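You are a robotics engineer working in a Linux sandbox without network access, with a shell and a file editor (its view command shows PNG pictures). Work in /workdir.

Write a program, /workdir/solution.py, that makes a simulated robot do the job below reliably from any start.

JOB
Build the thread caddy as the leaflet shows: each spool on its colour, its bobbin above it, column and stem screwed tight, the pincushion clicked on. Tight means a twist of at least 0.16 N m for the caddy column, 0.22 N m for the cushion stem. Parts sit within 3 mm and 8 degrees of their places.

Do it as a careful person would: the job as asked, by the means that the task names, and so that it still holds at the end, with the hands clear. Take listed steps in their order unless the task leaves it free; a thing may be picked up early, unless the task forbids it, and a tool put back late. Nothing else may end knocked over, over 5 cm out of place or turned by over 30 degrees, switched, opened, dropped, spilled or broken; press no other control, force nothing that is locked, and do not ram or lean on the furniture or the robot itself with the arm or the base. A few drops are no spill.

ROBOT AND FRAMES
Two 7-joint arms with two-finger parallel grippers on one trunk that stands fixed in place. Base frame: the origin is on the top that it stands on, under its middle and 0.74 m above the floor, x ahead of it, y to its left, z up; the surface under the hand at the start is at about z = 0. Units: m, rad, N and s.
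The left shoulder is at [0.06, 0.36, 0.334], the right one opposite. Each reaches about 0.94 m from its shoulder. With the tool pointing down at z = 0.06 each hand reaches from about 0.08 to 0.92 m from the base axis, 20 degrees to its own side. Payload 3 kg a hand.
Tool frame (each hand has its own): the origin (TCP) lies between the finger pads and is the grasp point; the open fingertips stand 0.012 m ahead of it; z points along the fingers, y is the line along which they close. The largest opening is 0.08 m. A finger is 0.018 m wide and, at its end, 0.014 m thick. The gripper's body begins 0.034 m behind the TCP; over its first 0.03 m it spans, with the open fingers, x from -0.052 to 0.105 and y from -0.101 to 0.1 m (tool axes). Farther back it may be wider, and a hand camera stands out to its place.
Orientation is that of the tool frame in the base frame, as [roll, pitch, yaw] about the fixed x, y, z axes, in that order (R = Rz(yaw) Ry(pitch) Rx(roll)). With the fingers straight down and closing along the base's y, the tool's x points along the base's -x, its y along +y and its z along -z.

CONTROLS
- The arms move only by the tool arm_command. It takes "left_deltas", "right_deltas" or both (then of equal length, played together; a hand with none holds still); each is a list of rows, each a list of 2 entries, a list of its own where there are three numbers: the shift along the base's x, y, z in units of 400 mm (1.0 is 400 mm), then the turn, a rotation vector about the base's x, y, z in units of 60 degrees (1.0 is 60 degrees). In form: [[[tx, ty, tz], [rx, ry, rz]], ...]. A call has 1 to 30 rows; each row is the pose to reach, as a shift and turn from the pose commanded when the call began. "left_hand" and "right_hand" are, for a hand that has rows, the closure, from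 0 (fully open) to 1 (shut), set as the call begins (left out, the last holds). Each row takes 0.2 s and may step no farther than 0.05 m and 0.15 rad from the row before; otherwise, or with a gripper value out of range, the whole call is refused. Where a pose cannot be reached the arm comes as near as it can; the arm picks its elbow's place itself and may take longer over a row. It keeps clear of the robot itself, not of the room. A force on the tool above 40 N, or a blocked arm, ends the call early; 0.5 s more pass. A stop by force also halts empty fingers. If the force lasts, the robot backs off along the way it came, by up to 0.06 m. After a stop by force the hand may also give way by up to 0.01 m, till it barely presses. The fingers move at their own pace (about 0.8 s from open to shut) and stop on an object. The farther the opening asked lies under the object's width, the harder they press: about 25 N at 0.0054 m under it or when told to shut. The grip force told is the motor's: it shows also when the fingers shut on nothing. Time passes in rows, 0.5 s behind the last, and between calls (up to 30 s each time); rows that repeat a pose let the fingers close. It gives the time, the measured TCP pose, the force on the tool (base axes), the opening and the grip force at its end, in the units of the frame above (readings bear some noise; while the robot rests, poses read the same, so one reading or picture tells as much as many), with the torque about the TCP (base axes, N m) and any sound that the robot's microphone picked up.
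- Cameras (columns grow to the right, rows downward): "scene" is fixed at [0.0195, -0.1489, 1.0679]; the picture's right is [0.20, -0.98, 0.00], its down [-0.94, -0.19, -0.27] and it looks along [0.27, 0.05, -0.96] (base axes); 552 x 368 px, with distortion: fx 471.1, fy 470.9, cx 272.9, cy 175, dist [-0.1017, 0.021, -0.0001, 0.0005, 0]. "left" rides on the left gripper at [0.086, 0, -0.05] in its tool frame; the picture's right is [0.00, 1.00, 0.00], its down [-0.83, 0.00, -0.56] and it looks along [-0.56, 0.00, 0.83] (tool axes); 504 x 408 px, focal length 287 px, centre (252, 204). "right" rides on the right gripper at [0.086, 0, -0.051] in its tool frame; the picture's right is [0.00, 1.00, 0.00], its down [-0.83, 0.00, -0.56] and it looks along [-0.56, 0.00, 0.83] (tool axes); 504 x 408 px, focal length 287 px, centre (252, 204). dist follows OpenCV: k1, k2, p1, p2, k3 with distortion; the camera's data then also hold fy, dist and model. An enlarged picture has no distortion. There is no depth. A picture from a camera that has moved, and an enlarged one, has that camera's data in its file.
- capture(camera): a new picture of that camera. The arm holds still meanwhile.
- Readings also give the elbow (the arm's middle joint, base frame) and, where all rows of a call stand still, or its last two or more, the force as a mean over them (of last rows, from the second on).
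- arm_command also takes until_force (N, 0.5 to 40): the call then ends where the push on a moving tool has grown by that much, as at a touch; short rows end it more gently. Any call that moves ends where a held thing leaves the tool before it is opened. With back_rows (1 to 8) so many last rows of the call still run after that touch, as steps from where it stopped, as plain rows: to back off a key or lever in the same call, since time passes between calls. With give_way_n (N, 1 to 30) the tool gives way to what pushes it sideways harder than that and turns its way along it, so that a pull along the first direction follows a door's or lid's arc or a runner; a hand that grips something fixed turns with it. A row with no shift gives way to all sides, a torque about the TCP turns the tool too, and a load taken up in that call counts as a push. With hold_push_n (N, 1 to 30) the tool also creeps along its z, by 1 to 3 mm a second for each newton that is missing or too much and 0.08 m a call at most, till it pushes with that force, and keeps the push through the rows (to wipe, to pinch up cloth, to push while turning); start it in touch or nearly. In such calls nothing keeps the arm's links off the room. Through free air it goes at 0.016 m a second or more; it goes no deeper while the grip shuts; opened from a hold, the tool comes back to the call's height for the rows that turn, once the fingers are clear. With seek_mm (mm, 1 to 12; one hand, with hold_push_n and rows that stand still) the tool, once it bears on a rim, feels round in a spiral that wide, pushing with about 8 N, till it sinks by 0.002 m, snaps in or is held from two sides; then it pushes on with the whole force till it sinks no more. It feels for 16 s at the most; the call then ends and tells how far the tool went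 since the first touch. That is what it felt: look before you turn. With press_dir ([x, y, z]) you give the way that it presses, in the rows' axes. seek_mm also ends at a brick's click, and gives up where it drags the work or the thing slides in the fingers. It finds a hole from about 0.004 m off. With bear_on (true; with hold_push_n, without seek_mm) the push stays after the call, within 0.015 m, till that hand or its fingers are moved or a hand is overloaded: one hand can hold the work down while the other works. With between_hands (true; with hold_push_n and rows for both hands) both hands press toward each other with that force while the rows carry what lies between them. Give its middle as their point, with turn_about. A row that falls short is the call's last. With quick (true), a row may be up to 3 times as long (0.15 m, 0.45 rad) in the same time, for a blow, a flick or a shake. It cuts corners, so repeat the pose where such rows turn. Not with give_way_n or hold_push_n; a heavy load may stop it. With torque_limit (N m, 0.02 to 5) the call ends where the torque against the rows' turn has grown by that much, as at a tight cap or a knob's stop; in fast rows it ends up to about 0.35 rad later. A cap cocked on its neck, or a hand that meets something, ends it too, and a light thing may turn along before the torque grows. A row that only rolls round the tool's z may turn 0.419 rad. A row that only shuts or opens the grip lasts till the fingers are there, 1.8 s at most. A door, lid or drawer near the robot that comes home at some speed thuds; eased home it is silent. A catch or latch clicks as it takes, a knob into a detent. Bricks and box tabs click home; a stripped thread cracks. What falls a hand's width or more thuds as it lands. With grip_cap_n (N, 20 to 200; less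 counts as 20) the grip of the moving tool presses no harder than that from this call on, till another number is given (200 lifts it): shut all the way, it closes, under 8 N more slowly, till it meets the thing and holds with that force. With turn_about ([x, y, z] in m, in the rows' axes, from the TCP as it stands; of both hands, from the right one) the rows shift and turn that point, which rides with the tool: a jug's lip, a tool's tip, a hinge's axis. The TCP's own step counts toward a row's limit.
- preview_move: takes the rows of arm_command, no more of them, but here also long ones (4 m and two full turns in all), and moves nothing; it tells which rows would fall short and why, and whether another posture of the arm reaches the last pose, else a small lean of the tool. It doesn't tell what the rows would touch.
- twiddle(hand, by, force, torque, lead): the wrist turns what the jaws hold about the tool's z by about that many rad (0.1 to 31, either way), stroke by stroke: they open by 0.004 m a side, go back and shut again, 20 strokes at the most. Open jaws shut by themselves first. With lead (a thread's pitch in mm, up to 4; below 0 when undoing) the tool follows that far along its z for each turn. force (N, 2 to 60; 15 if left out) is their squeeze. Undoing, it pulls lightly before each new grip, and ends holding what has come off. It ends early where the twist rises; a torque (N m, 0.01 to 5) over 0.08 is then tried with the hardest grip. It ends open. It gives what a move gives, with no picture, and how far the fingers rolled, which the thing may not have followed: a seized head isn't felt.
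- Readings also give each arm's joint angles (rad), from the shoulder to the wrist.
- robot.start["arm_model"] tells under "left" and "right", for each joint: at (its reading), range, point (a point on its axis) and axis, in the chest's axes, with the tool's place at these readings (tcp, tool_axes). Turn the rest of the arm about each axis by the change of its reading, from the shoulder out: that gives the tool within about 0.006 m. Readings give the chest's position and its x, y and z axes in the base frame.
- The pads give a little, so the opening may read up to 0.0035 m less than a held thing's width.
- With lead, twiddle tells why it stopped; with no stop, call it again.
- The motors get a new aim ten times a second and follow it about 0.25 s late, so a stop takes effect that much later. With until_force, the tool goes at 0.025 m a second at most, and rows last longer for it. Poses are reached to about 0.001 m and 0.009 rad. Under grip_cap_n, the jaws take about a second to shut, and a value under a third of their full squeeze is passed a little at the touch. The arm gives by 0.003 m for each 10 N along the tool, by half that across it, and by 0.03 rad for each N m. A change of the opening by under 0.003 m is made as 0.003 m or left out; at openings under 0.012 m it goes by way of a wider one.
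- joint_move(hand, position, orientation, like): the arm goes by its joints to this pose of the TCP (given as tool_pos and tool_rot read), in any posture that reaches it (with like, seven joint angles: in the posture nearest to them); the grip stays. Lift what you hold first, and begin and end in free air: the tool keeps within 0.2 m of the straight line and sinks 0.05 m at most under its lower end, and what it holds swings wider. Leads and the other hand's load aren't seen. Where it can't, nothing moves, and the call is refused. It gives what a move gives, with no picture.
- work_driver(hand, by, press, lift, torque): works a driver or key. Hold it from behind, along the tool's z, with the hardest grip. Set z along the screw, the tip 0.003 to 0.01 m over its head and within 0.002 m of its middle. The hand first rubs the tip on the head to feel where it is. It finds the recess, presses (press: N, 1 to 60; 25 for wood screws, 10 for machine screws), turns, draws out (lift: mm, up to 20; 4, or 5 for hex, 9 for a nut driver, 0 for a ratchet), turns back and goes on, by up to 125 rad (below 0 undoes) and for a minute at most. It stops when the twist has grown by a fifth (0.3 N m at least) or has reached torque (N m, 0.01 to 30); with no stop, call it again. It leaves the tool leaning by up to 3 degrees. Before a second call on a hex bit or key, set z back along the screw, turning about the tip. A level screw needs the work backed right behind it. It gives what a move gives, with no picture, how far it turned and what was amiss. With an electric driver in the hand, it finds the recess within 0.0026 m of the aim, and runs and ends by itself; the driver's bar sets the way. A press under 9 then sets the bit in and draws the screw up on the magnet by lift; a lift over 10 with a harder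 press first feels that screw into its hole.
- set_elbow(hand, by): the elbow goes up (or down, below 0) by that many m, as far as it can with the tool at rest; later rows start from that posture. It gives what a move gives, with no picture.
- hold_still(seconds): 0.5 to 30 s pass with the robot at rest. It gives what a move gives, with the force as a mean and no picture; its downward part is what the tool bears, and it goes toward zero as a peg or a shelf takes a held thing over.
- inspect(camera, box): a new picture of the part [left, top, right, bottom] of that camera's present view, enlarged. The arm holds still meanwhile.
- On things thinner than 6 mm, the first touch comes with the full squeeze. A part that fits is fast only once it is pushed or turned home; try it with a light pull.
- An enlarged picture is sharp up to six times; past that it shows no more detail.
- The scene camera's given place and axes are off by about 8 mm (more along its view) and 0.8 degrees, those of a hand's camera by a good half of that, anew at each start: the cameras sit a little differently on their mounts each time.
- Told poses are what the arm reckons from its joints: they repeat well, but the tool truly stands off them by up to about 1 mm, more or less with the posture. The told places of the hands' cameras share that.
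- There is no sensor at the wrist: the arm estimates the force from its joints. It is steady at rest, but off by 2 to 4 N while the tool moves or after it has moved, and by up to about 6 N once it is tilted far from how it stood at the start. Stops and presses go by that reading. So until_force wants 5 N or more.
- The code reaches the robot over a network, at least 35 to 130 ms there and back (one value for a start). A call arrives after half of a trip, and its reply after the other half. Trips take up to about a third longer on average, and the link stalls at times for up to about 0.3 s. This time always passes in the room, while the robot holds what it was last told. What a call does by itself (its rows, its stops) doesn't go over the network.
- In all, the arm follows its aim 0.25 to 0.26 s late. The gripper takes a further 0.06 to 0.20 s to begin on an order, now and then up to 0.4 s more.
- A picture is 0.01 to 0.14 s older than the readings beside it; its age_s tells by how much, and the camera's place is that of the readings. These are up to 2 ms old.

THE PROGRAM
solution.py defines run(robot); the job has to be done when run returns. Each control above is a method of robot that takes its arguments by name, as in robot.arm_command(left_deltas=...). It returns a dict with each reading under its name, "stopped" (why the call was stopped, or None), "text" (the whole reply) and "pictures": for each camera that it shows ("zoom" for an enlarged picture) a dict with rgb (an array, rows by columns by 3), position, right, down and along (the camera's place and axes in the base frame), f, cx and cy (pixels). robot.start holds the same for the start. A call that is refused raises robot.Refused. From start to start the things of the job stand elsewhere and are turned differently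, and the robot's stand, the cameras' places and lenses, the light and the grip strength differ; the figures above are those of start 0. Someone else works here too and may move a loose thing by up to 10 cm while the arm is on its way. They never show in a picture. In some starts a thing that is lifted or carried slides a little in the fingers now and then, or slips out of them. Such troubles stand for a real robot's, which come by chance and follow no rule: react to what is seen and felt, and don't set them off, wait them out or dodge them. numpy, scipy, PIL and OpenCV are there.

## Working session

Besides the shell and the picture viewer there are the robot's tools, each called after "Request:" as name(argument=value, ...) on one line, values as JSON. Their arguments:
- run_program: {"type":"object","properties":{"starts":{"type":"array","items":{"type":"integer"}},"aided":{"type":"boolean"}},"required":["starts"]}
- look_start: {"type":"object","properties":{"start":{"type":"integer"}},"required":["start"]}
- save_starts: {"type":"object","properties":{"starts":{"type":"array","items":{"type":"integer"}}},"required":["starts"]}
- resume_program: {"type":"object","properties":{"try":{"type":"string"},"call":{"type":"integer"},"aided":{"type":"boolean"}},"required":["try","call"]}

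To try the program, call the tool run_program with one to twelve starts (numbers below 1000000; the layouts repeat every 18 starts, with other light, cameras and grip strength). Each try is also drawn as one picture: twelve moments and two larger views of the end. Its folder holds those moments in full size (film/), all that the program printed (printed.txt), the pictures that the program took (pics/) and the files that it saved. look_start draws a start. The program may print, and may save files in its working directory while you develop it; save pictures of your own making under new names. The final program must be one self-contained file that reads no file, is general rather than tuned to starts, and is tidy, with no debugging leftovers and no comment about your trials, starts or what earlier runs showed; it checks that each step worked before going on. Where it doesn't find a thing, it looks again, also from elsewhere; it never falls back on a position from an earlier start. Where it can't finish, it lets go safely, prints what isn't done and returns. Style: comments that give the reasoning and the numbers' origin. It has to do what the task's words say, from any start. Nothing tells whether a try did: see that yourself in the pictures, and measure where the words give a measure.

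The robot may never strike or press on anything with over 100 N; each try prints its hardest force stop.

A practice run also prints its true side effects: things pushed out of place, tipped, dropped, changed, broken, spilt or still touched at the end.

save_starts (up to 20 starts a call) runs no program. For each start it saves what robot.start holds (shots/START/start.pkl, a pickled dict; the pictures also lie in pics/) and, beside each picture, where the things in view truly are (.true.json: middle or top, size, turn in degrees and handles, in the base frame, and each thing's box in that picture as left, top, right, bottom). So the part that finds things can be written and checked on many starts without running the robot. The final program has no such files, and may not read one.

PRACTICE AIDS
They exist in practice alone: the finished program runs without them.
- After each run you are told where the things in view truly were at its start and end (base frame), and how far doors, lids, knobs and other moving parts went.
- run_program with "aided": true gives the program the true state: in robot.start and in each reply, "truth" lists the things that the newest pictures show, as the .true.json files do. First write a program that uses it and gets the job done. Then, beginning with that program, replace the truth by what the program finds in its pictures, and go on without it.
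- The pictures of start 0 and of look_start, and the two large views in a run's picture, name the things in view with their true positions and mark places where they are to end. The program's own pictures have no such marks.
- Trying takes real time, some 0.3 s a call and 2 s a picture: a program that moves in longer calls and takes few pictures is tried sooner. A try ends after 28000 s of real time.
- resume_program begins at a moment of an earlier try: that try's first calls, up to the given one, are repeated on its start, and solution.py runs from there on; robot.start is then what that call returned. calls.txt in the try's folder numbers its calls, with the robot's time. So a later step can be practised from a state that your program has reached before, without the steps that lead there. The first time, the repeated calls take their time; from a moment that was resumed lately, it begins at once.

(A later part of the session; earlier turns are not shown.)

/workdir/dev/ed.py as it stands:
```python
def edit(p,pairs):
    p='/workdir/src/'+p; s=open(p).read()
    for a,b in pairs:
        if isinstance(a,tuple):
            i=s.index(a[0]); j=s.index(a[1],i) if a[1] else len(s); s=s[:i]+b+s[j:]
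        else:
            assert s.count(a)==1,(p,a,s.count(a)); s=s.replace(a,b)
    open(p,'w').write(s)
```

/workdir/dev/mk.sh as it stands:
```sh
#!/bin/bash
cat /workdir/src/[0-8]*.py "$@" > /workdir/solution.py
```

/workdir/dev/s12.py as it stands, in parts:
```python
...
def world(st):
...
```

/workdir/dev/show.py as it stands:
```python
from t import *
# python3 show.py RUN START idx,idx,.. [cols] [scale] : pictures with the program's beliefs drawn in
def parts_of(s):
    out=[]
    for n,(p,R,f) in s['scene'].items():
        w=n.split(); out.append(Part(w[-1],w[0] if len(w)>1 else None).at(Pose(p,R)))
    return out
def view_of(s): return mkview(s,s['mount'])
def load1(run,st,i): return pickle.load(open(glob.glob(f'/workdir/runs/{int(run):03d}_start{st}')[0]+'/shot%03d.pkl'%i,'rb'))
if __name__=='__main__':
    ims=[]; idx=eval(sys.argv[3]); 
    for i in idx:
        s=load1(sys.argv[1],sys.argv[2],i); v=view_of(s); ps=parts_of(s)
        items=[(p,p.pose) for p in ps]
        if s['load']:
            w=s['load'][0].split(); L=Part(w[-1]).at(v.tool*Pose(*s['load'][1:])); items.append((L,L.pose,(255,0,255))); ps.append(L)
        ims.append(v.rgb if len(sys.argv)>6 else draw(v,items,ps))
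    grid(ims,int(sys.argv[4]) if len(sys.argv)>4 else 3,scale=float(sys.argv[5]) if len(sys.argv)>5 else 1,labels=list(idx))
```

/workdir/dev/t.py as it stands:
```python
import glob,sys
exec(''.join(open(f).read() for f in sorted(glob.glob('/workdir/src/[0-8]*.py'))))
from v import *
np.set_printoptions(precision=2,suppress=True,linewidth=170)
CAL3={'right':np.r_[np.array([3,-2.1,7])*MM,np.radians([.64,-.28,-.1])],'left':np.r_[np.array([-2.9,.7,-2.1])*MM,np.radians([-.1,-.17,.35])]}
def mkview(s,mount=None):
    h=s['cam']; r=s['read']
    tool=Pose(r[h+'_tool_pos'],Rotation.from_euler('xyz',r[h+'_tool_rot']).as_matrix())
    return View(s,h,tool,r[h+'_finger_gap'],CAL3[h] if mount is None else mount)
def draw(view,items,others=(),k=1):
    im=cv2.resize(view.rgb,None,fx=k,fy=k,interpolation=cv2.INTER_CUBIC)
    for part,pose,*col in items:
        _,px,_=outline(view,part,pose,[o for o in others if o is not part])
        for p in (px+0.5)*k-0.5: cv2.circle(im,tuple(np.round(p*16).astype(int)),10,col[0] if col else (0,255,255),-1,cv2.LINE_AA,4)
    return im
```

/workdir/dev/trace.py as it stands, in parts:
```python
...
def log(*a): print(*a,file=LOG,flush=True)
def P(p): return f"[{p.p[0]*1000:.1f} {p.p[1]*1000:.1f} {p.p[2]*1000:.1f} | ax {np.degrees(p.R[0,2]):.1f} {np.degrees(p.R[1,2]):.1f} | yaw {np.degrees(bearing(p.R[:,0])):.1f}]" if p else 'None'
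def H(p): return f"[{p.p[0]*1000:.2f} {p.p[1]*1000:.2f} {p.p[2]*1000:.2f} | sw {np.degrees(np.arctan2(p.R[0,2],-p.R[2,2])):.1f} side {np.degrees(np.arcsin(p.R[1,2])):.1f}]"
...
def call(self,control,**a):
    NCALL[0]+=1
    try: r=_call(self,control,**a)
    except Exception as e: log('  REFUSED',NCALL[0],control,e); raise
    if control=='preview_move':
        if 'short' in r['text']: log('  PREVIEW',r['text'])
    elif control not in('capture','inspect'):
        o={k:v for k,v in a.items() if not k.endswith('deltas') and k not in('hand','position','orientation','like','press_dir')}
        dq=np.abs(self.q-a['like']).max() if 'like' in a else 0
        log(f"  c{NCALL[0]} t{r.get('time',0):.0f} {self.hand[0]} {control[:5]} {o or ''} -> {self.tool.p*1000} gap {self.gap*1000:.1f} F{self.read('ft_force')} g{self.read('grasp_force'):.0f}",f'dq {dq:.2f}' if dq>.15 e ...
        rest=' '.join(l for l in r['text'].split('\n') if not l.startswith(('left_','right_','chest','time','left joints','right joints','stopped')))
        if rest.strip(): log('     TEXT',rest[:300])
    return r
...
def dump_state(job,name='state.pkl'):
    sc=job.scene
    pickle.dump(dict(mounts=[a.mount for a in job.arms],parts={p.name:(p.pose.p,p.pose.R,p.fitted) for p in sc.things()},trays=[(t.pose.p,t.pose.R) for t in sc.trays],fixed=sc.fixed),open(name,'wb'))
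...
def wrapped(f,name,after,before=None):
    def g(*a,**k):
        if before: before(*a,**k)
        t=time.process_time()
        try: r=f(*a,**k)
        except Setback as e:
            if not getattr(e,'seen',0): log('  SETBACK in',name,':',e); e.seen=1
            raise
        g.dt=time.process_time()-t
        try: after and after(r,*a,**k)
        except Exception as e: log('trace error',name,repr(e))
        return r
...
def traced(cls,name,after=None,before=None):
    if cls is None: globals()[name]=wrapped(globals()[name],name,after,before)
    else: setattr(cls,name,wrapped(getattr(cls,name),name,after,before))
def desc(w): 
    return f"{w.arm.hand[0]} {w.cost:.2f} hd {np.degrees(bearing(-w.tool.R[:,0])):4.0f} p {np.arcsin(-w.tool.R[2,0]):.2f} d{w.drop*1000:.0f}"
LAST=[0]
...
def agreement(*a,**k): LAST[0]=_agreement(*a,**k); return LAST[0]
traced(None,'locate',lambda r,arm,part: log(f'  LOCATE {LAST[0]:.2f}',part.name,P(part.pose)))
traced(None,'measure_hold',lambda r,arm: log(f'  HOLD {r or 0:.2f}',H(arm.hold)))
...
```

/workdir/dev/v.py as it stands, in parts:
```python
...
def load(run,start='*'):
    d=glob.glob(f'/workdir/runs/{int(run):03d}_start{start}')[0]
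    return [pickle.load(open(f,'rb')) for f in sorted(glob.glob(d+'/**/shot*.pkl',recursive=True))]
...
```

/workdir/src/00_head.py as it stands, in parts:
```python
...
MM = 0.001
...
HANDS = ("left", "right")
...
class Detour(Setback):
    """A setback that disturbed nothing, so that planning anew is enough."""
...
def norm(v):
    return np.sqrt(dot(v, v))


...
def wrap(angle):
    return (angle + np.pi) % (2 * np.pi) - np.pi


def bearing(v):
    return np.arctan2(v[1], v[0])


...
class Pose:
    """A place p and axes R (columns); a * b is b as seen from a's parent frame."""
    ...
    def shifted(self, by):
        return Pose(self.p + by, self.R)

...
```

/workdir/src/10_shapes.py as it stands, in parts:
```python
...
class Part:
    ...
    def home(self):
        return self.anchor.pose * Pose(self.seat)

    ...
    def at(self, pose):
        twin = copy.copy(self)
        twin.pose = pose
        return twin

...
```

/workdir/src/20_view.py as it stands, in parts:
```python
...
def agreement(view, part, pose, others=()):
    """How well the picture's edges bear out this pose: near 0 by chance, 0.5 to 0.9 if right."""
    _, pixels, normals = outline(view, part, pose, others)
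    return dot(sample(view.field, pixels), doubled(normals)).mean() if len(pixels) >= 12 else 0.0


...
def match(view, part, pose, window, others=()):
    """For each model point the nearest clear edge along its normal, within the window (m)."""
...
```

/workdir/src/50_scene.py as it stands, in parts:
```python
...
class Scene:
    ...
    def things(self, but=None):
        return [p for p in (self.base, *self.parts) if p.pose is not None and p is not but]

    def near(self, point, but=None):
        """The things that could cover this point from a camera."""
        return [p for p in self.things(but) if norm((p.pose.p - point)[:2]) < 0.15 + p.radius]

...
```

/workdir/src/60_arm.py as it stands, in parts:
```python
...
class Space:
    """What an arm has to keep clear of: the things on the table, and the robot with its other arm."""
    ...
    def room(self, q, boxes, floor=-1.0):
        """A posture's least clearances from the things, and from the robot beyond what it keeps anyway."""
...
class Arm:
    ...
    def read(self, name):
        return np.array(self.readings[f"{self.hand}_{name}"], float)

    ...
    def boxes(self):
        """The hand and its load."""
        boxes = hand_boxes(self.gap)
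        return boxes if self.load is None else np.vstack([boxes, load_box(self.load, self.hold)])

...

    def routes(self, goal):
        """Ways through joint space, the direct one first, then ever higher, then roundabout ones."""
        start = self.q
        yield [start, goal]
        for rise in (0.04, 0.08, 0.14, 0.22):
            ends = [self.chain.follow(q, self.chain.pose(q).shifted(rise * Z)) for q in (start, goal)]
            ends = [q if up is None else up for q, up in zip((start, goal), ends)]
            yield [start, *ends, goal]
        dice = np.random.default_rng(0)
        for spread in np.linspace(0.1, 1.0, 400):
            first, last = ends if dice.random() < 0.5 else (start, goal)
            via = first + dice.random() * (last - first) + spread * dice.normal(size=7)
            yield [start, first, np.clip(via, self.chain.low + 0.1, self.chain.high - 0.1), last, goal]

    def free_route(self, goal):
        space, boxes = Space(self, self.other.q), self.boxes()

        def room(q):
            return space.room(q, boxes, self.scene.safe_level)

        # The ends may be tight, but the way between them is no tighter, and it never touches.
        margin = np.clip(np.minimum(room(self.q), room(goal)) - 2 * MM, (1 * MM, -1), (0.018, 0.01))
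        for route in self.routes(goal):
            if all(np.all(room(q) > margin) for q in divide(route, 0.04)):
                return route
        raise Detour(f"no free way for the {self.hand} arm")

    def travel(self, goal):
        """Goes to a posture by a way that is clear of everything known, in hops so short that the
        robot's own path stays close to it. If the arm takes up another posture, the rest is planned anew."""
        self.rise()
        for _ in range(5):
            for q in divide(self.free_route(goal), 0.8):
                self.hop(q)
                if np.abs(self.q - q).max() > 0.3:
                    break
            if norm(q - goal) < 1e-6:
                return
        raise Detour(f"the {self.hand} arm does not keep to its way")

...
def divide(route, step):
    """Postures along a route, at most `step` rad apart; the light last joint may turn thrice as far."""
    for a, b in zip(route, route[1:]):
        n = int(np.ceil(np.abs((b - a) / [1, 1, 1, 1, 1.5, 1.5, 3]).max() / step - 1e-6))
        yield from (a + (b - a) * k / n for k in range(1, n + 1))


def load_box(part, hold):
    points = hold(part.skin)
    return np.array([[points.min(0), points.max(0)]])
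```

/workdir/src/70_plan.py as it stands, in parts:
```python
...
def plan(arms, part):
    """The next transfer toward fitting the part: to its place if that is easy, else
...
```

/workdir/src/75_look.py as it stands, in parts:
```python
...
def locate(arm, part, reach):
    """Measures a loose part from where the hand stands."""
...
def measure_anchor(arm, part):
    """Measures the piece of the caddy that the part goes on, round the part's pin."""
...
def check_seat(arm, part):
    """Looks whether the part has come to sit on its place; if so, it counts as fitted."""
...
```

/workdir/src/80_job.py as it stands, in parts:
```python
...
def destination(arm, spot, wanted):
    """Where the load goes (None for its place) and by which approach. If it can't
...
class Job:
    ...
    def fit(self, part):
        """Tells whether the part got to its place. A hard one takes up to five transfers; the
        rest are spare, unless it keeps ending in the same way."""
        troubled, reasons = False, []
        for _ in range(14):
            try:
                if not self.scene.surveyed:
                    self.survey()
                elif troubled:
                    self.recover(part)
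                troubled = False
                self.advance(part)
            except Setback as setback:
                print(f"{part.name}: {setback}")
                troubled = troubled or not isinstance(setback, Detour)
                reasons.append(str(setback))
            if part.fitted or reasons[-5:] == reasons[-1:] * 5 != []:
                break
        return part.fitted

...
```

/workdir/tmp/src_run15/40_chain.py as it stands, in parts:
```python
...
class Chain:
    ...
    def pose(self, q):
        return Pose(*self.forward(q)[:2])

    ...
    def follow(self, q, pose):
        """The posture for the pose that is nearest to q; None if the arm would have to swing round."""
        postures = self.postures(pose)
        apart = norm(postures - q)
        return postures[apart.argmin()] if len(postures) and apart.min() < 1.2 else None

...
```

```bash
cd /workdir/dev && python3 - <<'E'
s=open('trace.py').read()
i=s.index("traced(None,'locate'")
s=s[:i]+'''traced(None,'locate',lambda r,arm,part,reach: log(f'  LOCATE {LAST[0]:.2f}',part.name,P(part.pose)))
traced(None,'measure_hold',lambda r,arm: log(f'  HOLD {LAST[0]:.2f}',H(arm.hold)))
traced(None,'measure_anchor',lambda r,arm,part: log(f'  ANCHOR {LAST[0]:.2f}',P(part.anchor.pose)))
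MEAS=[None]
traced(None,'measure',lambda r,*a,**k: MEAS.__setitem__(0,r))
traced(None,'check_seat',lambda r,arm,part: log(f'  SEAT {LAST[0]:.2f}',(MEAS[0].p-part.home.p)*1000,P(part.pose)))
traced(None,'plan',lambda r,arms,part: log('  PLAN',part.name,r and (r.part.name,desc(r.take),desc(r.put),P(r.spot)),f'{plan.dt:.1f}s'))
traced(None,'destination',lambda r,*a: log('  DEST',P(r[0]),desc(r[1])))
traced(None,'lookout',lambda r,arm,start,*a: norm(r.p-start.p)>0 and log('  LOOKOUT',(r.p-start.p)*1000))
traced(Arm,'feel',lambda r,*a: log(f'  FEEL left {r*1000:.1f}'))
traced(Job,'fit',None,lambda job,part: log('==== ',part.name))
traced(Job,'advance')
def _stock(r,job,*a):
    for p in job.scene.things():
        if not p.fitted or p.keyed: log('    ',p.name,P(p.pose))
    log('  MISSING',[p.name for p in job.missing])
traced(Job,'survey',lambda r,job: (dump_state(job),log('MOUNTS',[a.mount*1000 for a in job.arms]),_stock(r,job)))
traced(Job,'recover',_stock,lambda job,w: log('  RECOVER'))
'''
s=s.replace("if not l.startswith(('left_','right_','chest','time','left joints','right joints','stopped')))","if not l.startswith(('left_','right_','chest','time','left joints','right joints','stopped')) and 'head pan' not in l and 'stops so far' not in l)")
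s=s.replace("if not getattr(e,'seen',0): log('  SETBACK in',name,':',e); e.seen=1","if not getattr(e,'seen',0): log('  SETBACK in',name,':',e,f'(last agreement {LAST[0]:.2f})'); e.seen=1")
open('trace.py','w').write(s)
from ed import edit
edit('80_job.py',[("""            if part.fitted or reasons[-5:] == reasons[-1:] * 5 != []:
                break""","""            if part.fitted or (len(reasons) >= 5 and len(set(reasons[-5:])) == 1):
                break""")])
E
grep -n "TEXT" ../runs/015_start18/log.txt | cut -c1-220 | awk '{$1="";print}' | sort | uniq -c | sort -rn | head -8
cd /workdir && dev/mk.sh dev/trace.py && cd tmp && python3 -c "
import sys; sys.path.insert(0,'..'); import solution"; cd ../dev; (OMP_NUM_THREADS=1 timeout 500 python3 s12.py 0 2 4 > ../tmp/p1.txt 2>&1 &) ; OMP_NUM_THREADS=1 timeout 500 python3 s12.py 6 22 26; sleep 5; cat ../tmp/p1.txt
```

```text
    450  TEXT head pan, tilt: [-0.199, 1.119]
      1  TEXT head pan, tilt: [-0.199, 1.119] fingers rolled: 4.992 strokes: 4
      1  TEXT head pan, tilt: [-0.199, 1.119] fingers rolled: 19.897 strokes: 7
START 6 [ 0.25  0.13 -0.  ] 2 12855
column        [0.39 0.47] |  l 0.53 hd   30 p -0.25 d0 > l 0.55 hd  -79 p -0.25 d0 to [0.49 0.04] |  r 0.20 hd   40 p 0.00 d0 > r 0.20 hd  -11 p 0.00 d0 2.7s
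teal bobbin   [0.21 0.47] |  l 2.25 hd   70 p -0.92 d0 > l 1.64 hd  -43 p -0.92 d0 to [0.49 0.04] |  r 0.23 hd   90 p 0.00 d0 > r 0.60 hd  139 p 0.00 d0 7.1s
blue bobbin   [ 0.18 -0.16] |  r 3.91 hd  140 p 0.25 d0 > r 1.00 hd   -0 p 0.25 d0 15.4s
total 70s
START 22 [ 0.25  0.25 -0.  ] 2 12855
column        [0.37 0.6 ] |  l 0.22 hd   -0 p 0.00 d0 > l 0.20 hd -109 p 0.00 d0 to [0.42 0.18] |  r 0.20 hd   50 p 0.00 d0 > r 0.20 hd  146 p 0.00 d0 2.6s
teal bobbin   [0.19 0.59] |  l 1.71 hd   90 p -0.50 d0 > l 1.36 hd   39 p -0.50 d0 to [0.42 0.18] |  r 0.61 hd   40 p 0.00 d0 > r 0.70 hd  136 p 0.00 d0 8.6s
yellow bobbin [ 0.04 -0.13] |  l 0.35 hd  100 p 0.00 d0 > l 0.51 hd  -91 p 0.00 d0 to [0.42 0.18] |  r 0.61 hd   40 p 0.00 d0 > r 0.63 hd   -4 p 0.00 d0 6.5s
red bobbin    [0.19 0.49] | pink spool r 2.26 hd  130 p 0.50 d0 > r 0.93 hd -111 p 0.50 d0 to [0.28 0.04] |  l 5.64 hd   20 p -0.50 d0 > l 1.40 hd   40 p -0.50 d0 to [0.42 0.18] |  r 0.61 hd   40 p 0.00 d0 > r 0.61 hd  156 p 0.00 d0 14.4s
blue spool    [0.29 0.51] |  l 0.86 hd -130 p 0.50 d0 > l 0.76 hd  131 p 0.50 d0 to [0.38 0.  ] |  r 0.53 hd -130 p -0.25 d0 > r 3.31 hd  156 p -0.25 d0 9.4s
pink bobbin   [0.19 0.54] |  l 1.80 hd   30 p -0.92 d0 > l 2.84 hd   47 p -0.92 d0 19.7s
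purple bobbin [0.24 0.41] |  l 3.07 hd   70 p -0.92 d0 > l 2.13 hd  -44 p -0.92 d0 6.0s
total 93s
START 26 [0.27 0.09 0.  ] 2 12855
teal bobbin   [0.24 0.43] |  l 2.67 hd   70 p -0.92 d0 > l 2.94 hd   39 p -0.92 d0 9.5s
total 56s
START 0 [ 0.26 -0.13 -0.  ] 2 12855
yellow bobbin [ 0.1  -0.47] |  r 5.61 hd  -80 p -0.92 d0 > r 1.96 hd    5 p -0.92 d0 6.8s
red bobbin    [0.18 0.1 ] |  r 1.84 hd -160 p -0.25 d0 > r 2.78 hd -145 p -0.25 d0 8.4s
total 45s
START 2 [0.31 0.02 0.  ] 2 12855
yellow bobbin [ 0.18 -0.34] |  l 3.94 hd   10 p -0.92 d0 > l 1.91 hd  -43 p -0.92 d0 7.2s
red bobbin    [0.26 0.25] | purple bobbin r 0.77 hd -130 p 0.00 d0 > r 0.41 hd   34 p 0.00 d0 to [ 0.47 -0.02] |  r 0.77 hd  180 p 0.00 d0 > r 0.61 hd  156 p 0.00 d0 13.1s
total 50s
START 4 [0.25 0.25 0.  ] 2 12855
column        [0.37 0.6 ] |  l 0.22 hd  -20 p 0.00 d0 > l 0.20 hd   49 p 0.00 d0 to [0.42 0.18] |  r 0.20 hd   50 p 0.00 d0 > r 0.20 hd    6 p 0.00 d0 2.5s
teal bobbin   [0.19 0.59] |  l 1.70 hd   90 p -0.50 d0 > l 1.39 hd   40 p -0.50 d0 to [0.42 0.18] |  r 0.61 hd   40 p 0.00 d0 > r 0.70 hd  136 p 0.00 d0 8.6s
yellow bobbin [ 0.04 -0.13] |  l 0.33 hd  110 p 0.00 d0 > l 0.61 hd  -90 p 0.00 d0 to [0.42 0.18] |  r 0.61 hd   40 p 0.00 d0 > r 0.63 hd   -4 p 0.00 d0 6.5s
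red bobbin    [0.19 0.49] | pink spool r 2.23 hd  130 p 0.50 d0 > r 0.92 hd -111 p 0.50 d0 to [0.28 0.04] |  l 5.67 hd   30 p -0.50 d0 > l 1.39 hd   40 p -0.50 d0 to [0.42 0.18] |  r 0.61 hd   40 p 0.00 d0 > r 0.61 hd  156 p 0.00 d0 14.8s
blue spool    [0.29 0.51] |  l 0.85 hd -130 p 0.50 d0 > l 0.76 hd  129 p 0.50 d0 to [0.38 0.  ] |  r 0.53 hd -130 p -0.25 d0 > r 3.30 hd  156 p -0.25 d0 9.4s
pink bobbin   [0.19 0.54] |  l 1.80 hd   30 p -0.92 d0 > l 2.83 hd   47 p -0.92 d0 19.4s
purple bobbin [0.24 0.41] |  l 2.79 hd   70 p -0.92 d0 > l 2.33 hd  -64 p -0.92 d0 5.8s
total 90s
```

```bash
cd /workdir/dev && cat > m1.py <<'E'
from show import *
import re,time
# replay the close looks of a run with the present code
class FA:
    def __init__(s,shot,sc): s.v=view_of(shot); s.scene=sc; s.tool=s.aim=s.v.tool; s.load=None; s.gap=s.v.gap
    def look(s,p=None): return s.v
    def move(s,p): pass
    @property
    def carried(s): return [s.load.at(s.tool*s.hold)] if s.load else []
def scene_of(shot):
    sc=Scene()
    for p in (sc.base,*sc.parts):
        if p.name in shot['scene']:
            x,R,f=shot['scene'][p.name]; p.pose=Pose(x,Rotation.from_matrix(R).as_matrix()); p.fitted=f
    return sc
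lookout=lambda arm,start,*a: start
if __name__=='__main__':
  run,st=sys.argv[1:3]; cur=None; last=None
  for l in open(f'/workdir/runs/{int(run):03d}_start{st}/log.txt'):
    if l.startswith('===='): cur=l[4:].strip()
    m=re.match(r'  shot (\d+)',l)
    if m: last=int(m[1])
    k=next((k for k in ('LOCATE','ANCHOR','SEAT','in locate','in measure_anchor','in check_seat') if k in l),None)
    if not k: continue
    s=load1(run,st,last); sc=scene_of(s); a=FA(s,sc); N={p.name:p for p in sc.parts}; part=N[cur]
    if s['load']: a.load=N[s['load'][0]]; a.hold=Pose(*s['load'][1:])
    t=time.time()
    try:
        if 'loca' in k.lower():
            part=next(p for p in sorted(sc.parts,key=lambda p:-len(p.name)) if p.name in l); b=part.pose; locate(a,part,0.01); pp=part
        elif 'anchor' in k.lower(): b=part.anchor.pose; measure_anchor(a,part); pp=part.anchor
        else: b=part.home; check_seat(a,part); pp=part
        res=f'{(pp.pose.p-b.p)*1000} dyaw {np.degrees(wrap(bearing(pp.pose.R[:,0])-bearing(b.R[:,0]))):.1f} ag {agreement(a.v,pp,pp.pose,sc.near(pp.pose.p,pp)+a.carried):.2f} -> {pp.pose.p*1000}'
    except Setback as e: res=f'FAIL {e}'
    print(last,k,cur,res,f'{time.time()-t:.1f}s','| old',l.strip()[:60])
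E
OMP_NUM_THREADS=1 timeout 550 python3 m1.py 15 26 | cut -c1-190
```

```text
16 LOCATE column [ 0.17 -0.44  0.04] dyaw 0.0 ag 0.79 -> [420.97 425.67   4.04] 0.1s | old LOCATE 0.79 column [421.0 425.7 4.0 | ax 0.0 0.0 | yaw 1.0]
17 LOCATE column [-0.64 -0.24  0.05] dyaw 0.0 ag 0.79 -> [420.33 425.44   4.1 ] 0.1s | old LOCATE 0.78 column [420.2 425.5 4.2 | ax 0.0 0.0 | yaw 1.0]
21 ANCHOR column [ 0.35 -0.22  0.47] dyaw 0.0 ag 0.92 -> [273.68  89.35   0.47] 0.6s | old ANCHOR 0.92 [273.7 89.4 0.5 | ax 0.0 0.0 | yaw -1.6]Traceback (most recent call last):
  File "/workdir/dev/m1.py", line 32, in <module>
    else: b=part.home; check_seat(a,part); pp=part
                       ~~~~~~~~~~^^^^^^^^
  File "<string>", line 1504, in check_seat
  File "<string>", line 1478, in lookout
  File "<string>", line 938, in __init__
AttributeError: 'FA' object has no attribute 'chain'
```

```bash
cd /workdir/dev && sed -i 's/^lookout=lambda arm,start,\*a: start/import t as T_; T_.lookout=lambda arm,start,*a: start/' m1.py && OMP_NUM_THREADS=1 timeout 550 python3 m1.py 15 26 | cut -c1-150 | grep -v "LOCATE.*ag 0.[789]"
```

```text
21 ANCHOR column [ 0.35 -0.22  0.47] dyaw 0.0 ag 0.92 -> [273.68  89.35   0.47] 0.6s | old ANCHOR 0.92 [273.7 89.4 0.5 | ax 0.0 0.0 | yaw -1.6]
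22 SEAT column [0. 0. 0.] dyaw 0.0 ag 0.45 -> [273.68  89.35  22.47] 0.1s | old SEAT 0.75 [-1.   -0.08 -1.51] [273.7 89.4 22.5 | ax 0.0 0.0 
28 ANCHOR teal spool [-0.23  1.62 -0.55] dyaw -0.1 ag 0.86 -> [273.45  90.97  -0.07] 0.6s | old ANCHOR 0.86 [273.6 90.8 0.4 | ax 0.0 0.0 | yaw -1.5]
29 SEAT teal spool [0. 0. 0.] dyaw 0.0 ag 0.73 -> [258.49 141.6   22.42] 0.1s | old SEAT 0.82 [ 0.15 -0.3  -0.3 ] [258.5 141.6 22.4 | ax 0.0 0.0
35 ANCHOR green spool [-0.16 -0.71  0.04] dyaw 0.4 ag 0.87 -> [273.41  90.09   0.47] 0.6s | old ANCHOR 0.89 [273.3 90.3 0.2 | ax 0.0 0.0 | yaw -1.4]
36 SEAT green spool [0. 0. 0.] dyaw 0.0 ag 0.76 -> [316.92 120.38  22.22] 0.1s | old SEAT 0.73 [-0.04  0.01  0.18] [316.9 120.4 22.2 | ax 0.0 0.0
42 ANCHOR yellow spool [-0.04  0.48 -0.04] dyaw -0.4 ag 0.88 -> [273.24  90.78   0.19] 1.1s | old ANCHOR 0.88 [273.2 90.8 0.2 | ax 0.0 0.0 | yaw -1.8]
43 SEAT yellow spool [0. 0. 0.] dyaw 0.0 ag 0.81 -> [315.13  58.3   22.21] 0.1s | old SEAT 0.86 [ 0.66 -0.09  0.3 ] [315.1 58.3 22.2 | ax 0.0 0.0 
49 ANCHOR orange spool [-0.19  0.5  -0.48] dyaw 0.4 ag 0.84 -> [273.06  91.26  -0.27] 0.7s | old ANCHOR 0.84 [273.2 91.3 -0.2 | ax 0.0 0.0 | yaw -1.5]
50 SEAT orange spool [0. 0. 0.] dyaw 0.0 ag 0.51 -> [255.53  41.33  21.78] 0.1s | old SEAT 0.67 [-0.42 -0.08  0.35] [255.5 41.3 21.8 | ax 0.0 0.0 
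56 ANCHOR red spool [-0.16 -0.35  0.13] dyaw -0.1 ag 0.84 -> [273.03  90.96  -0.1 ] 1.1s | old ANCHOR 0.83 [273.0 91.0 -0.1 | ax 0.0 0.0 | yaw -1.6]
57 SEAT red spool [0. 0. 0.] dyaw 0.0 ag 0.82 -> [220.06  92.41  21.87] 0.1s | old SEAT 0.88 [-1.23  0.29  0.92] [220.1 92.4 21.9 | ax 0.0 0.0 
67 ANCHOR teal bobbin [ 0.57 -0.14  0.42] dyaw -0.4 ag 0.74 -> [273.62  90.82   0.28] 0.7s | old ANCHOR 0.73 [273.6 90.8 0.2 | ax 0.0 0.0 | yaw -2.0]
68 SEAT teal bobbin [0. 0. 0.] dyaw 0.0 ag 0.69 -> [259.   141.78  72.23] 0.1s | old SEAT 0.93 [-0.52  0.28 -0.25] [259.0 141.8 72.2 | ax 0.0 0.0
74 ANCHOR green bobbin [-0.56 -0.49 -0.51] dyaw -0.1 ag 0.84 -> [273.07  90.35  -0.28] 0.7s | old ANCHOR 0.83 [273.0 90.4 -0.1 | ax 0.0 0.0 | yaw -2.0
75 SEAT green bobbin [0. 0. 0.] dyaw 0.0 ag 0.70 -> [316.94 119.96  71.86] 0.1s | old SEAT 0.84 [ 0.23 -0.22  0.31] [316.9 120.0 71.9 | ax 0.0 0.0
81 ANCHOR yellow bobbin [0.13 0.4  0.05] dyaw -0.2 ag 0.85 -> [273.11  90.75  -0.09] 0.6s | old ANCHOR 0.84 [273.2 90.6 -0.3 | ax 0.0 0.0 | yaw -2.3]
82 SEAT yellow bobbin [0. 0. 0.] dyaw 0.0 ag 0.64 -> [314.81  57.79  71.68] 0.1s | old SEAT 0.78 [ 0.28 -0.12  0.58] [314.8 57.8 71.7 | ax 0.0 0.0 
88 ANCHOR orange bobbin [ 0.24 -0.32  0.23] dyaw 0.3 ag 0.86 -> [273.45  90.3   -0.08] 0.6s | old ANCHOR 0.86 [273.4 90.0 -0.6 | ax 0.0 0.0 | yaw -2.2
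89 SEAT orange bobbin [0. 0. 0.] dyaw 0.0 ag 0.50 -> [255.13  40.3   71.37] 0.1s | old SEAT 0.76 [ 0.41 -0.24  1.01] [255.1 40.3 71.4 | ax 0.0 0.0 
95 ANCHOR red bobbin [-0.09  0.98  1.2 ] dyaw 0.3 ag 0.72 -> [273.34  91.02   0.57] 0.9s | old ANCHOR 0.71 [273.4 91.0 0.5 | ax 0.0 0.0 | yaw -1.9]
96 SEAT red bobbin [0. 0. 0.] dyaw 0.0 ag 0.54 -> [220.39  92.75  72.52] 0.1s | old SEAT 0.83 [-0.91  0.41  0.32] [220.4 92.7 72.5 | ax 0.0 0.0 
102 ANCHOR tier [ 0.05 -0.83 -0.18] dyaw 0.0 ag 0.68 -> [273.41  90.2   22.34] 0.1s | old ANCHOR 0.67 [273.9 90.0 22.4 | ax 0.0 0.0 | yaw -1.9]
103 SEAT tier [0. 0. 0.] dyaw 0.3 ag 0.76 -> [273.89  89.97 110.43] 0.2s | old SEAT 0.79 [-0.31  0.4  -0.41] [273.9 90.0 110.4 | ax 0.0 0.0
109 ANCHOR stem [-0.5   0.74 -0.32] dyaw -0.0 ag 0.87 -> [273.39  90.71 110.1 ] 0.8s | old ANCHOR 0.87 [273.4 90.8 110.2 | ax 0.0 0.0 | yaw -1.5]
110 SEAT stem [0. 0. 0.] dyaw 0.0 ag 0.38 -> [273.43  90.8  136.19] 0.1s | old SEAT 0.68 [ 0.49 -0.56 -0.37] [273.4 90.8 136.2 | ax 0.0 0.0
116 ANCHOR pink spool [ 0.84 -0.37 -0.37] dyaw -2.6 ag 0.87 -> [274.27  90.43 109.82] 0.5s | old ANCHOR 0.61 [274.3 90.4 109.9 | ax 0.0 0.0 | yaw -2.0
118 ANCHOR pink spool [-0.12  0.09 -0.2 ] dyaw -2.2 ag 0.86 -> [274.14  90.48 109.69] 0.5s | old ANCHOR 0.84 [274.3 89.3 109.4 | ax 0.0 0.0 | yaw -3.1
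119 in check_seat pink spool FAIL the pink spool does not sit on its place 0.0s | old SETBACK in check_seat : the pink spool does not sit on its p
133 ANCHOR pink spool [-0.35  0.48 -0.44] dyaw -0.4 ag 0.82 -> [273.79  90.43 109.56] 1.2s | old ANCHOR 0.81 [273.7 90.4 109.5 | ax 0.0 0.0 | yaw -4.1
134 SEAT pink spool [0. 0. 0.] dyaw 0.0 ag 0.43 -> [298.97 127.65 119.48] 0.1s | old SEAT 0.82 [ 0.69 -0.26  0.57] [299.0 127.6 119.5 | ax 0.0 0.
140 ANCHOR purple spool [ 0.55 -0.52  0.27] dyaw -0.3 ag 0.91 -> [274.27  89.87 109.75] 0.5s | old ANCHOR 0.91 [274.3 89.8 109.6 | ax 0.0 0.0 | yaw -4
141 in check_seat purple spool FAIL the purple spool does not sit on its place 0.0s | old SETBACK in check_seat : the purple spool does not sit on its
155 ANCHOR purple spool [-0.23 -0.43 -0.02] dyaw -0.1 ag 0.79 -> [274.    89.74 109.98] 1.1s | old ANCHOR 0.79 [274.0 89.7 110.0 | ax 0.0 0.0 | yaw -4
156 SEAT purple spool [0. 0. 0.] dyaw 0.0 ag 0.71 -> [293.68  49.25 119.99] 0.1s | old SEAT 0.81 [ 0.61 -0.97  0.15] [293.7 49.3 120.0 | ax 0.0 0.0
162 ANCHOR blue spool [0.35 1.05 0.31] dyaw 0.0 ag 0.91 -> [274.36  90.77 110.3 ] 0.5s | old ANCHOR 0.92 [274.4 90.8 110.3 | ax 0.0 0.0 | yaw -3.9]
163 in check_seat blue spool FAIL the blue spool does not sit on its place 0.0s | old SETBACK in check_seat : the blue spool does not sit on its p
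177 ANCHOR blue spool [-0.18  0.35  0.19] dyaw 0.0 ag 0.93 -> [274.15  91.03 110.19] 0.6s | old ANCHOR 0.93 [274.1 91.0 110.2 | ax 0.0 0.0 | yaw -3.9]
179 ANCHOR blue spool [ 0.19 -0.3  -0.07] dyaw -0.0 ag 0.89 -> [274.33  90.74 110.11] 0.5s | old ANCHOR 0.89 [274.3 90.7 110.2 | ax 0.0 0.0 | yaw -3.9
181 ANCHOR blue spool [-0.21  0.23  0.06] dyaw 0.0 ag 0.92 -> [274.12  90.94 110.22] 0.6s | old ANCHOR 0.92 [274.1 90.9 110.3 | ax 0.0 0.0 | yaw -3.9]
183 ANCHOR blue spool [ 0.32  0.04 -0.09] dyaw 0.0 ag 0.91 -> [274.43  90.95 110.19] 0.6s | old ANCHOR 0.91 [274.4 90.9 110.3 | ax 0.0 0.0 | yaw -3.9]
185 ANCHOR blue spool [-0.06 -0.01  0.04] dyaw 0.0 ag 0.93 -> [274.36  90.88 110.36] 0.6s | old ANCHOR 0.93 [274.4 90.8 110.5 | ax 0.0 0.0 | yaw -3.9]
187 ANCHOR blue spool [-0.08  0.26 -0.17] dyaw 0.1 ag 0.92 -> [274.27  91.1  110.29] 0.6s | old ANCHOR 0.92 [274.3 91.0 110.5 | ax 0.0 0.0 | yaw -3.9]
199 ANCHOR blue spool [-0.28 -0.13  0.52] dyaw -0.4 ag 0.87 -> [273.92  90.48 110.52] 0.5s | old ANCHOR 0.87 [274.0 90.5 110.5 | ax 0.0 0.0 | yaw -4.1
201 ANCHOR blue spool [0.12 0.13 0.36] dyaw -0.1 ag 0.88 -> [274.08  90.64 110.85] 0.5s | old ANCHOR 0.89 [274.1 90.6 111.0 | ax 0.0 0.0 | yaw -4.2]
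203 ANCHOR blue spool [-0.07 -0.01 -0.26] dyaw 0.0 ag 0.88 -> [274.03  90.59 110.7 ] 0.5s | old ANCHOR 0.87 [274.1 90.5 110.9 | ax 0.0 0.0 | yaw -4.2]
205 ANCHOR blue spool [-0.08  0.09 -0.12] dyaw 0.0 ag 0.88 -> [273.99  90.61 110.77] 0.5s | old ANCHOR 0.86 [274.2 90.5 110.9 | ax 0.0 0.0 | yaw -4.2]
206 SEAT blue spool [0. 0. 0.] dyaw 0.0 ag 0.33 -> [229.28  93.81 120.93] 0.1s | old SEAT 0.98 [ 0.25 -1.05 -0.26] [228.9 93.8 120.8 | ax 0.0 0.0
212 in measure_anchor pink bobbin [-0.88 -0.3  -1.34] dyaw 0.9 ag 0.66 -> [273.28  90.23 109.59] 0.9s | old SETBACK in measure_anchor : the tier is no
224 ANCHOR pink bobbin [-0.41 -0.29 -0.33] dyaw 0.2 ag 0.67 -> [273.19  90.09 109.67] 1.0s | old ANCHOR 0.66 [272.8 89.5 109.0 | ax 0.0 0.0 | yaw -3.5
225 in check_seat pink bobbin [0. 0. 0.] dyaw 0.0 ag 0.52 -> [297.58 127.03 168.98] 0.1s | old SETBACK in check_seat : the pink bobbin does not sit on
```

```bash
cd /workdir && grep -n -B14 -A6 "no free way" runs/015_start22/log.txt | cut -c1-170 | head -70
```

```text
299-  c208 t394 r joint  -> [ 433.  -677.7  601.1] gap 39.2 F[-0.2  1.2 -1.5] g0  
300-  c209 t395 r joint  -> [ 246.9 -791.6  713.4] gap 39.2 F[ 1.6  0.1 -0.6] g0  
301-  shot 54 f 418
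302-  HOLD 0.50 [12.99 0.39 44.06 | sw -15.7 side -0.2]
303-  DEST None l 3.40 hd  109 p 0.27 d0
304-  c211 t405 l joint  -> [517.9 497.9 683. ] gap 27.7 F[ 0.5  0.7 -0.3] g38  
305-  c212 t407 l joint  -> [499.3 114.2 647.3] gap 27.7 F[-0.5 -1.6  0.4] g38  
306-  c213 t410 l joint  -> [ 225.7 -152.4  616.6] gap 27.7 F[-0.6  0.8  1.9] g38  
307-  c214 t412 l joint  -> [241.  -80.6 297.4] gap 27.7 F[-0.6 -0.8  1.9] g38  
308-  REFUSED 215 joint_move joint_move was refused: it found no way there; nothing moved
309-  c216 t419 l arm_c  -> [298.1 226.6 171.4] gap 27.7 F[-1.2 -2.4 -0.9] g38  
310-  shot 55 f 424
311-  HOLD 0.67 [13.68 -0.11 39.70 | sw -21.9 side -0.2]
312-  DEST None l 3.54 hd -171 p 0.38 d9
313:  SETBACK in advance : no free way for the left arm
314-  RECOVER
315-  c218 t424 l hold_ {'seconds': 1.0} -> [298.1 226.3 171.4] gap 27.7 F[-1.3 -2.7 -0.7] g38  
316-  c219 t425 r hold_ {'seconds': 1.0} -> [ 246.8 -791.4  713.1] gap 39.2 F[ 0.4 -0.7 -0.8] g0  
317-  c220 t430 l joint  -> [370.2  18.9 354.3] gap 27.4 F[ 0.3 -2.  -1.6] g37 dq 0.16 
318-  c221 t432 l joint  -> [423.7 158.  214.5] gap 27.4 F[-1.3 -0.7  1.2] g38  
319-  c222 t434 l joint  -> [422.1 248.9 193. ] gap 27.4 F[-1.6 -0.8  2.4] g38  
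--
581-  c352 t676 l joint  -> [661.4 537.7 445.7] gap 27.4 F[-0.1 -0.4  1.7] g38  
582-     TEXT stops so far: 1, the hardest at 83 N
583-  c353 t677 l joint  -> [647.5 524.8 549. ] gap 27.4 F[ 1.9 -2.  -1.7] g38  
584-     TEXT stops so far: 1, the hardest at 83 N
585-  c354 t679 l joint  -> [519.6 312.5 457.5] gap 27.4 F[ 1.2 -1.5  1.9] g38  
586-     TEXT stops so far: 1, the hardest at 83 N
587-  c355 t681 l joint  -> [298.5 227.6 393.4] gap 27.4 F[ 0.2 -1.1  0. ] g38  
588-     TEXT stops so far: 1, the hardest at 83 N
589-  REFUSED 356 joint_move joint_move was refused: it found no way there; nothing moved
590-  c357 t687 l arm_c  -> [299.3 227.3 173.9] gap 27.4 F[-0.1 -0.2  0.8] g38  
591-     TEXT stops so far: 1, the hardest at 83 N
592-  shot 85 f 449
593-  HOLD 0.72 [10.20 -0.19 49.82 | sw -14.3 side 0.1]
594-  DEST None l 5.34 hd  110 p 0.25 d0
595:  SETBACK in advance : no free way for the left arm
596-  RECOVER
597-  c359 t697 l hold_ {'seconds': 1.0} -> [298.6 226.6 174.1] gap 27.4 F[-0.3 -0.5  0.3] g38  
598-     TEXT stops so far: 1, the hardest at 83 N
599-  c360 t699 r hold_ {'seconds': 1.0} -> [ 246.7 -790.2  712.5] gap 39.2 F[ 1.6 -0.1 -1.7] g0  
600-     TEXT stops so far: 1, the hardest at 83 N
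601-  c361 t700 l joint  -> [298.9 226.6 394.9] gap 27.4 F[ 0.8 -0.2 -0.4] g38  
--
1579-  c842 t1267 l arm_c  -> [194.7 485.6  31.4] gap 30.2 F[0.6 0.7 2.6] g0  
1580-     TEXT stops so far: 1, the hardest at 83 N
1581-  c843 t1268 l arm_c  -> [194.7 485.5  31.5] gap 30.2 F[0.5 0.9 2.4] g0  
1582-     TEXT stops so far: 1, the hardest at 83 N
1583-  c844 t1269 l arm_c {'until_force': 7} -> [194.2 485.1  21.8] gap 30.2 F[0.8 0.3 3.2] g0  
1584-     TEXT stops so far: 1, the hardest at 83 N
1585-  FEEL left 0.4
1586-  c845 t1270 l arm_c {'left_hand': 1.0} -> [194.2 485.   21.8] gap 19.4 F[1.  0.3 3.2] g38  
1587-     TEXT stops so far: 1, the hardest at 83 N
1588-  c846 t1272 l arm_c  -> [194.5 484.8 132.1] gap 19.4 F[0.  2.6 1.4] g38  
1589-     TEXT stops so far: 1, the hardest at 83 N
1590-  shot 184 f 494
1591-  HOLD 0.82 [-9.46 -0.04 16.50 | sw 29.2 side 0.0]
1592-  DEST [414.6 180.9 0.0 | ax 0.0 0.0 | yaw 0.0] l 1.50 hd   32 p -0.51 d0
1593:  SETBACK in advance : no free way for the left arm
1594-  RECOVER
1595-  c848 t1276 l hold_ {'seconds': 1.0} -> [194.5 484.8 131.9] gap 19.4 F[0.  2.6 1.5] g38  
1596-     TEXT stops so far: 1, the hardest at 83 N
1597-  c849 t1277 r hold_ {'seconds': 1.0} -> [ 246.7 -791.3  712.4] gap 39.2 F[ 0.   0.1 -0.6] g0  
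1598-     TEXT stops so far: 1, the hardest at 83 N
1599-  c850 t1280 l joint  -> [380.4 489.4 343.5] gap 19.4 F[ 3.6 -1.3 -1.5] g38  
```

```bash
cd /workdir/dev && cat > r1.py <<'E'
from s12 import *
from show import load1
def restore(run,st,i):
    s=load1(run,st,i); sc,arms=world(st)
    N={p.name:p for p in (sc.base,*sc.parts)}
    for p in N.values():
        p.pose=None
        if p.name in s['scene']:
            x,R,f=s['scene'][p.name]; p.pose=Pose(x,Rotation.from_matrix(R).as_matrix()); p.fitted=f
    arms[0].readings.update(s['read']); a=arms[HANDS.index(s['cam'])]
    for b in arms: b.aim=b.tool
    if s['load']: a.load=N[s['load'][0]]; a.hold=Pose(*s['load'][1:])
    return sc,arms,a
if __name__=='__main__':
  for i,spot in ((184,Pose((.4146,.1809,0))),(55,None),(85,None)):
    sc,arms,a=restore(15,22,i)
    sp,way=destination(a,spot,a.load); print(i,desc(way),'q',a.q,'goal',way.above)
    space=Space(a,a.other.q); print(' rooms',space.room(a.q,a.boxes(),sc.safe_level)*1000,space.room(way.above,a.boxes(),sc.safe_level)*1000)
    t=time.time()
    try: r=a.free_route(way.above); print(' route',len(r),np.array(r))
    except Setback as e: print(e)
    print(time.time()-t)
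E
OMP_NUM_THREADS=1 timeout 550 python3 r1.py
```

```text
184 l 1.32 hd   32 p -0.50 d0 q [ 1.4   1.26 -1.65  2.96  1.01  1.55 -0.97] goal [ 0.35  0.1  -0.01  2.51  0.49  0.92  0.52]
 rooms [19.32 22.  ] [20.45 22.  ]
no free way for the left arm
2.0141870975494385
55 l 2.72 hd  159 p 0.27 d0 q [ 2.61  1.32 -1.75  2.87  1.05  1.4   1.69] goal [ 0.3  -0.41  0.22  2.92  0.15  0.9  -3.13]
 rooms [20. 22.] [21.17 22.  ]
no free way for the left arm
1.9695489406585693
85 l 5.16 hd -170 p 0.11 d9 q [-1.75  0.99  1.96  2.96 -0.95  1.09 -1.82] goal [-0.38 -0.87  1.06  2.97  0.94  1.08 -3.16]
 rooms [21.03 22.  ] [20.4 22. ]
 route 4 [[-1.75  0.99  1.96  2.96 -0.95  1.09 -1.82]
 [-1.7   1.18  2.48  2.6  -0.49  1.65 -1.84]
 [-0.4  -1.1   0.59  2.59  0.52  1.68 -3.07]
 [-0.38 -0.87  1.06  2.97  0.94  1.08 -3.16]]
0.10750699043273926
```

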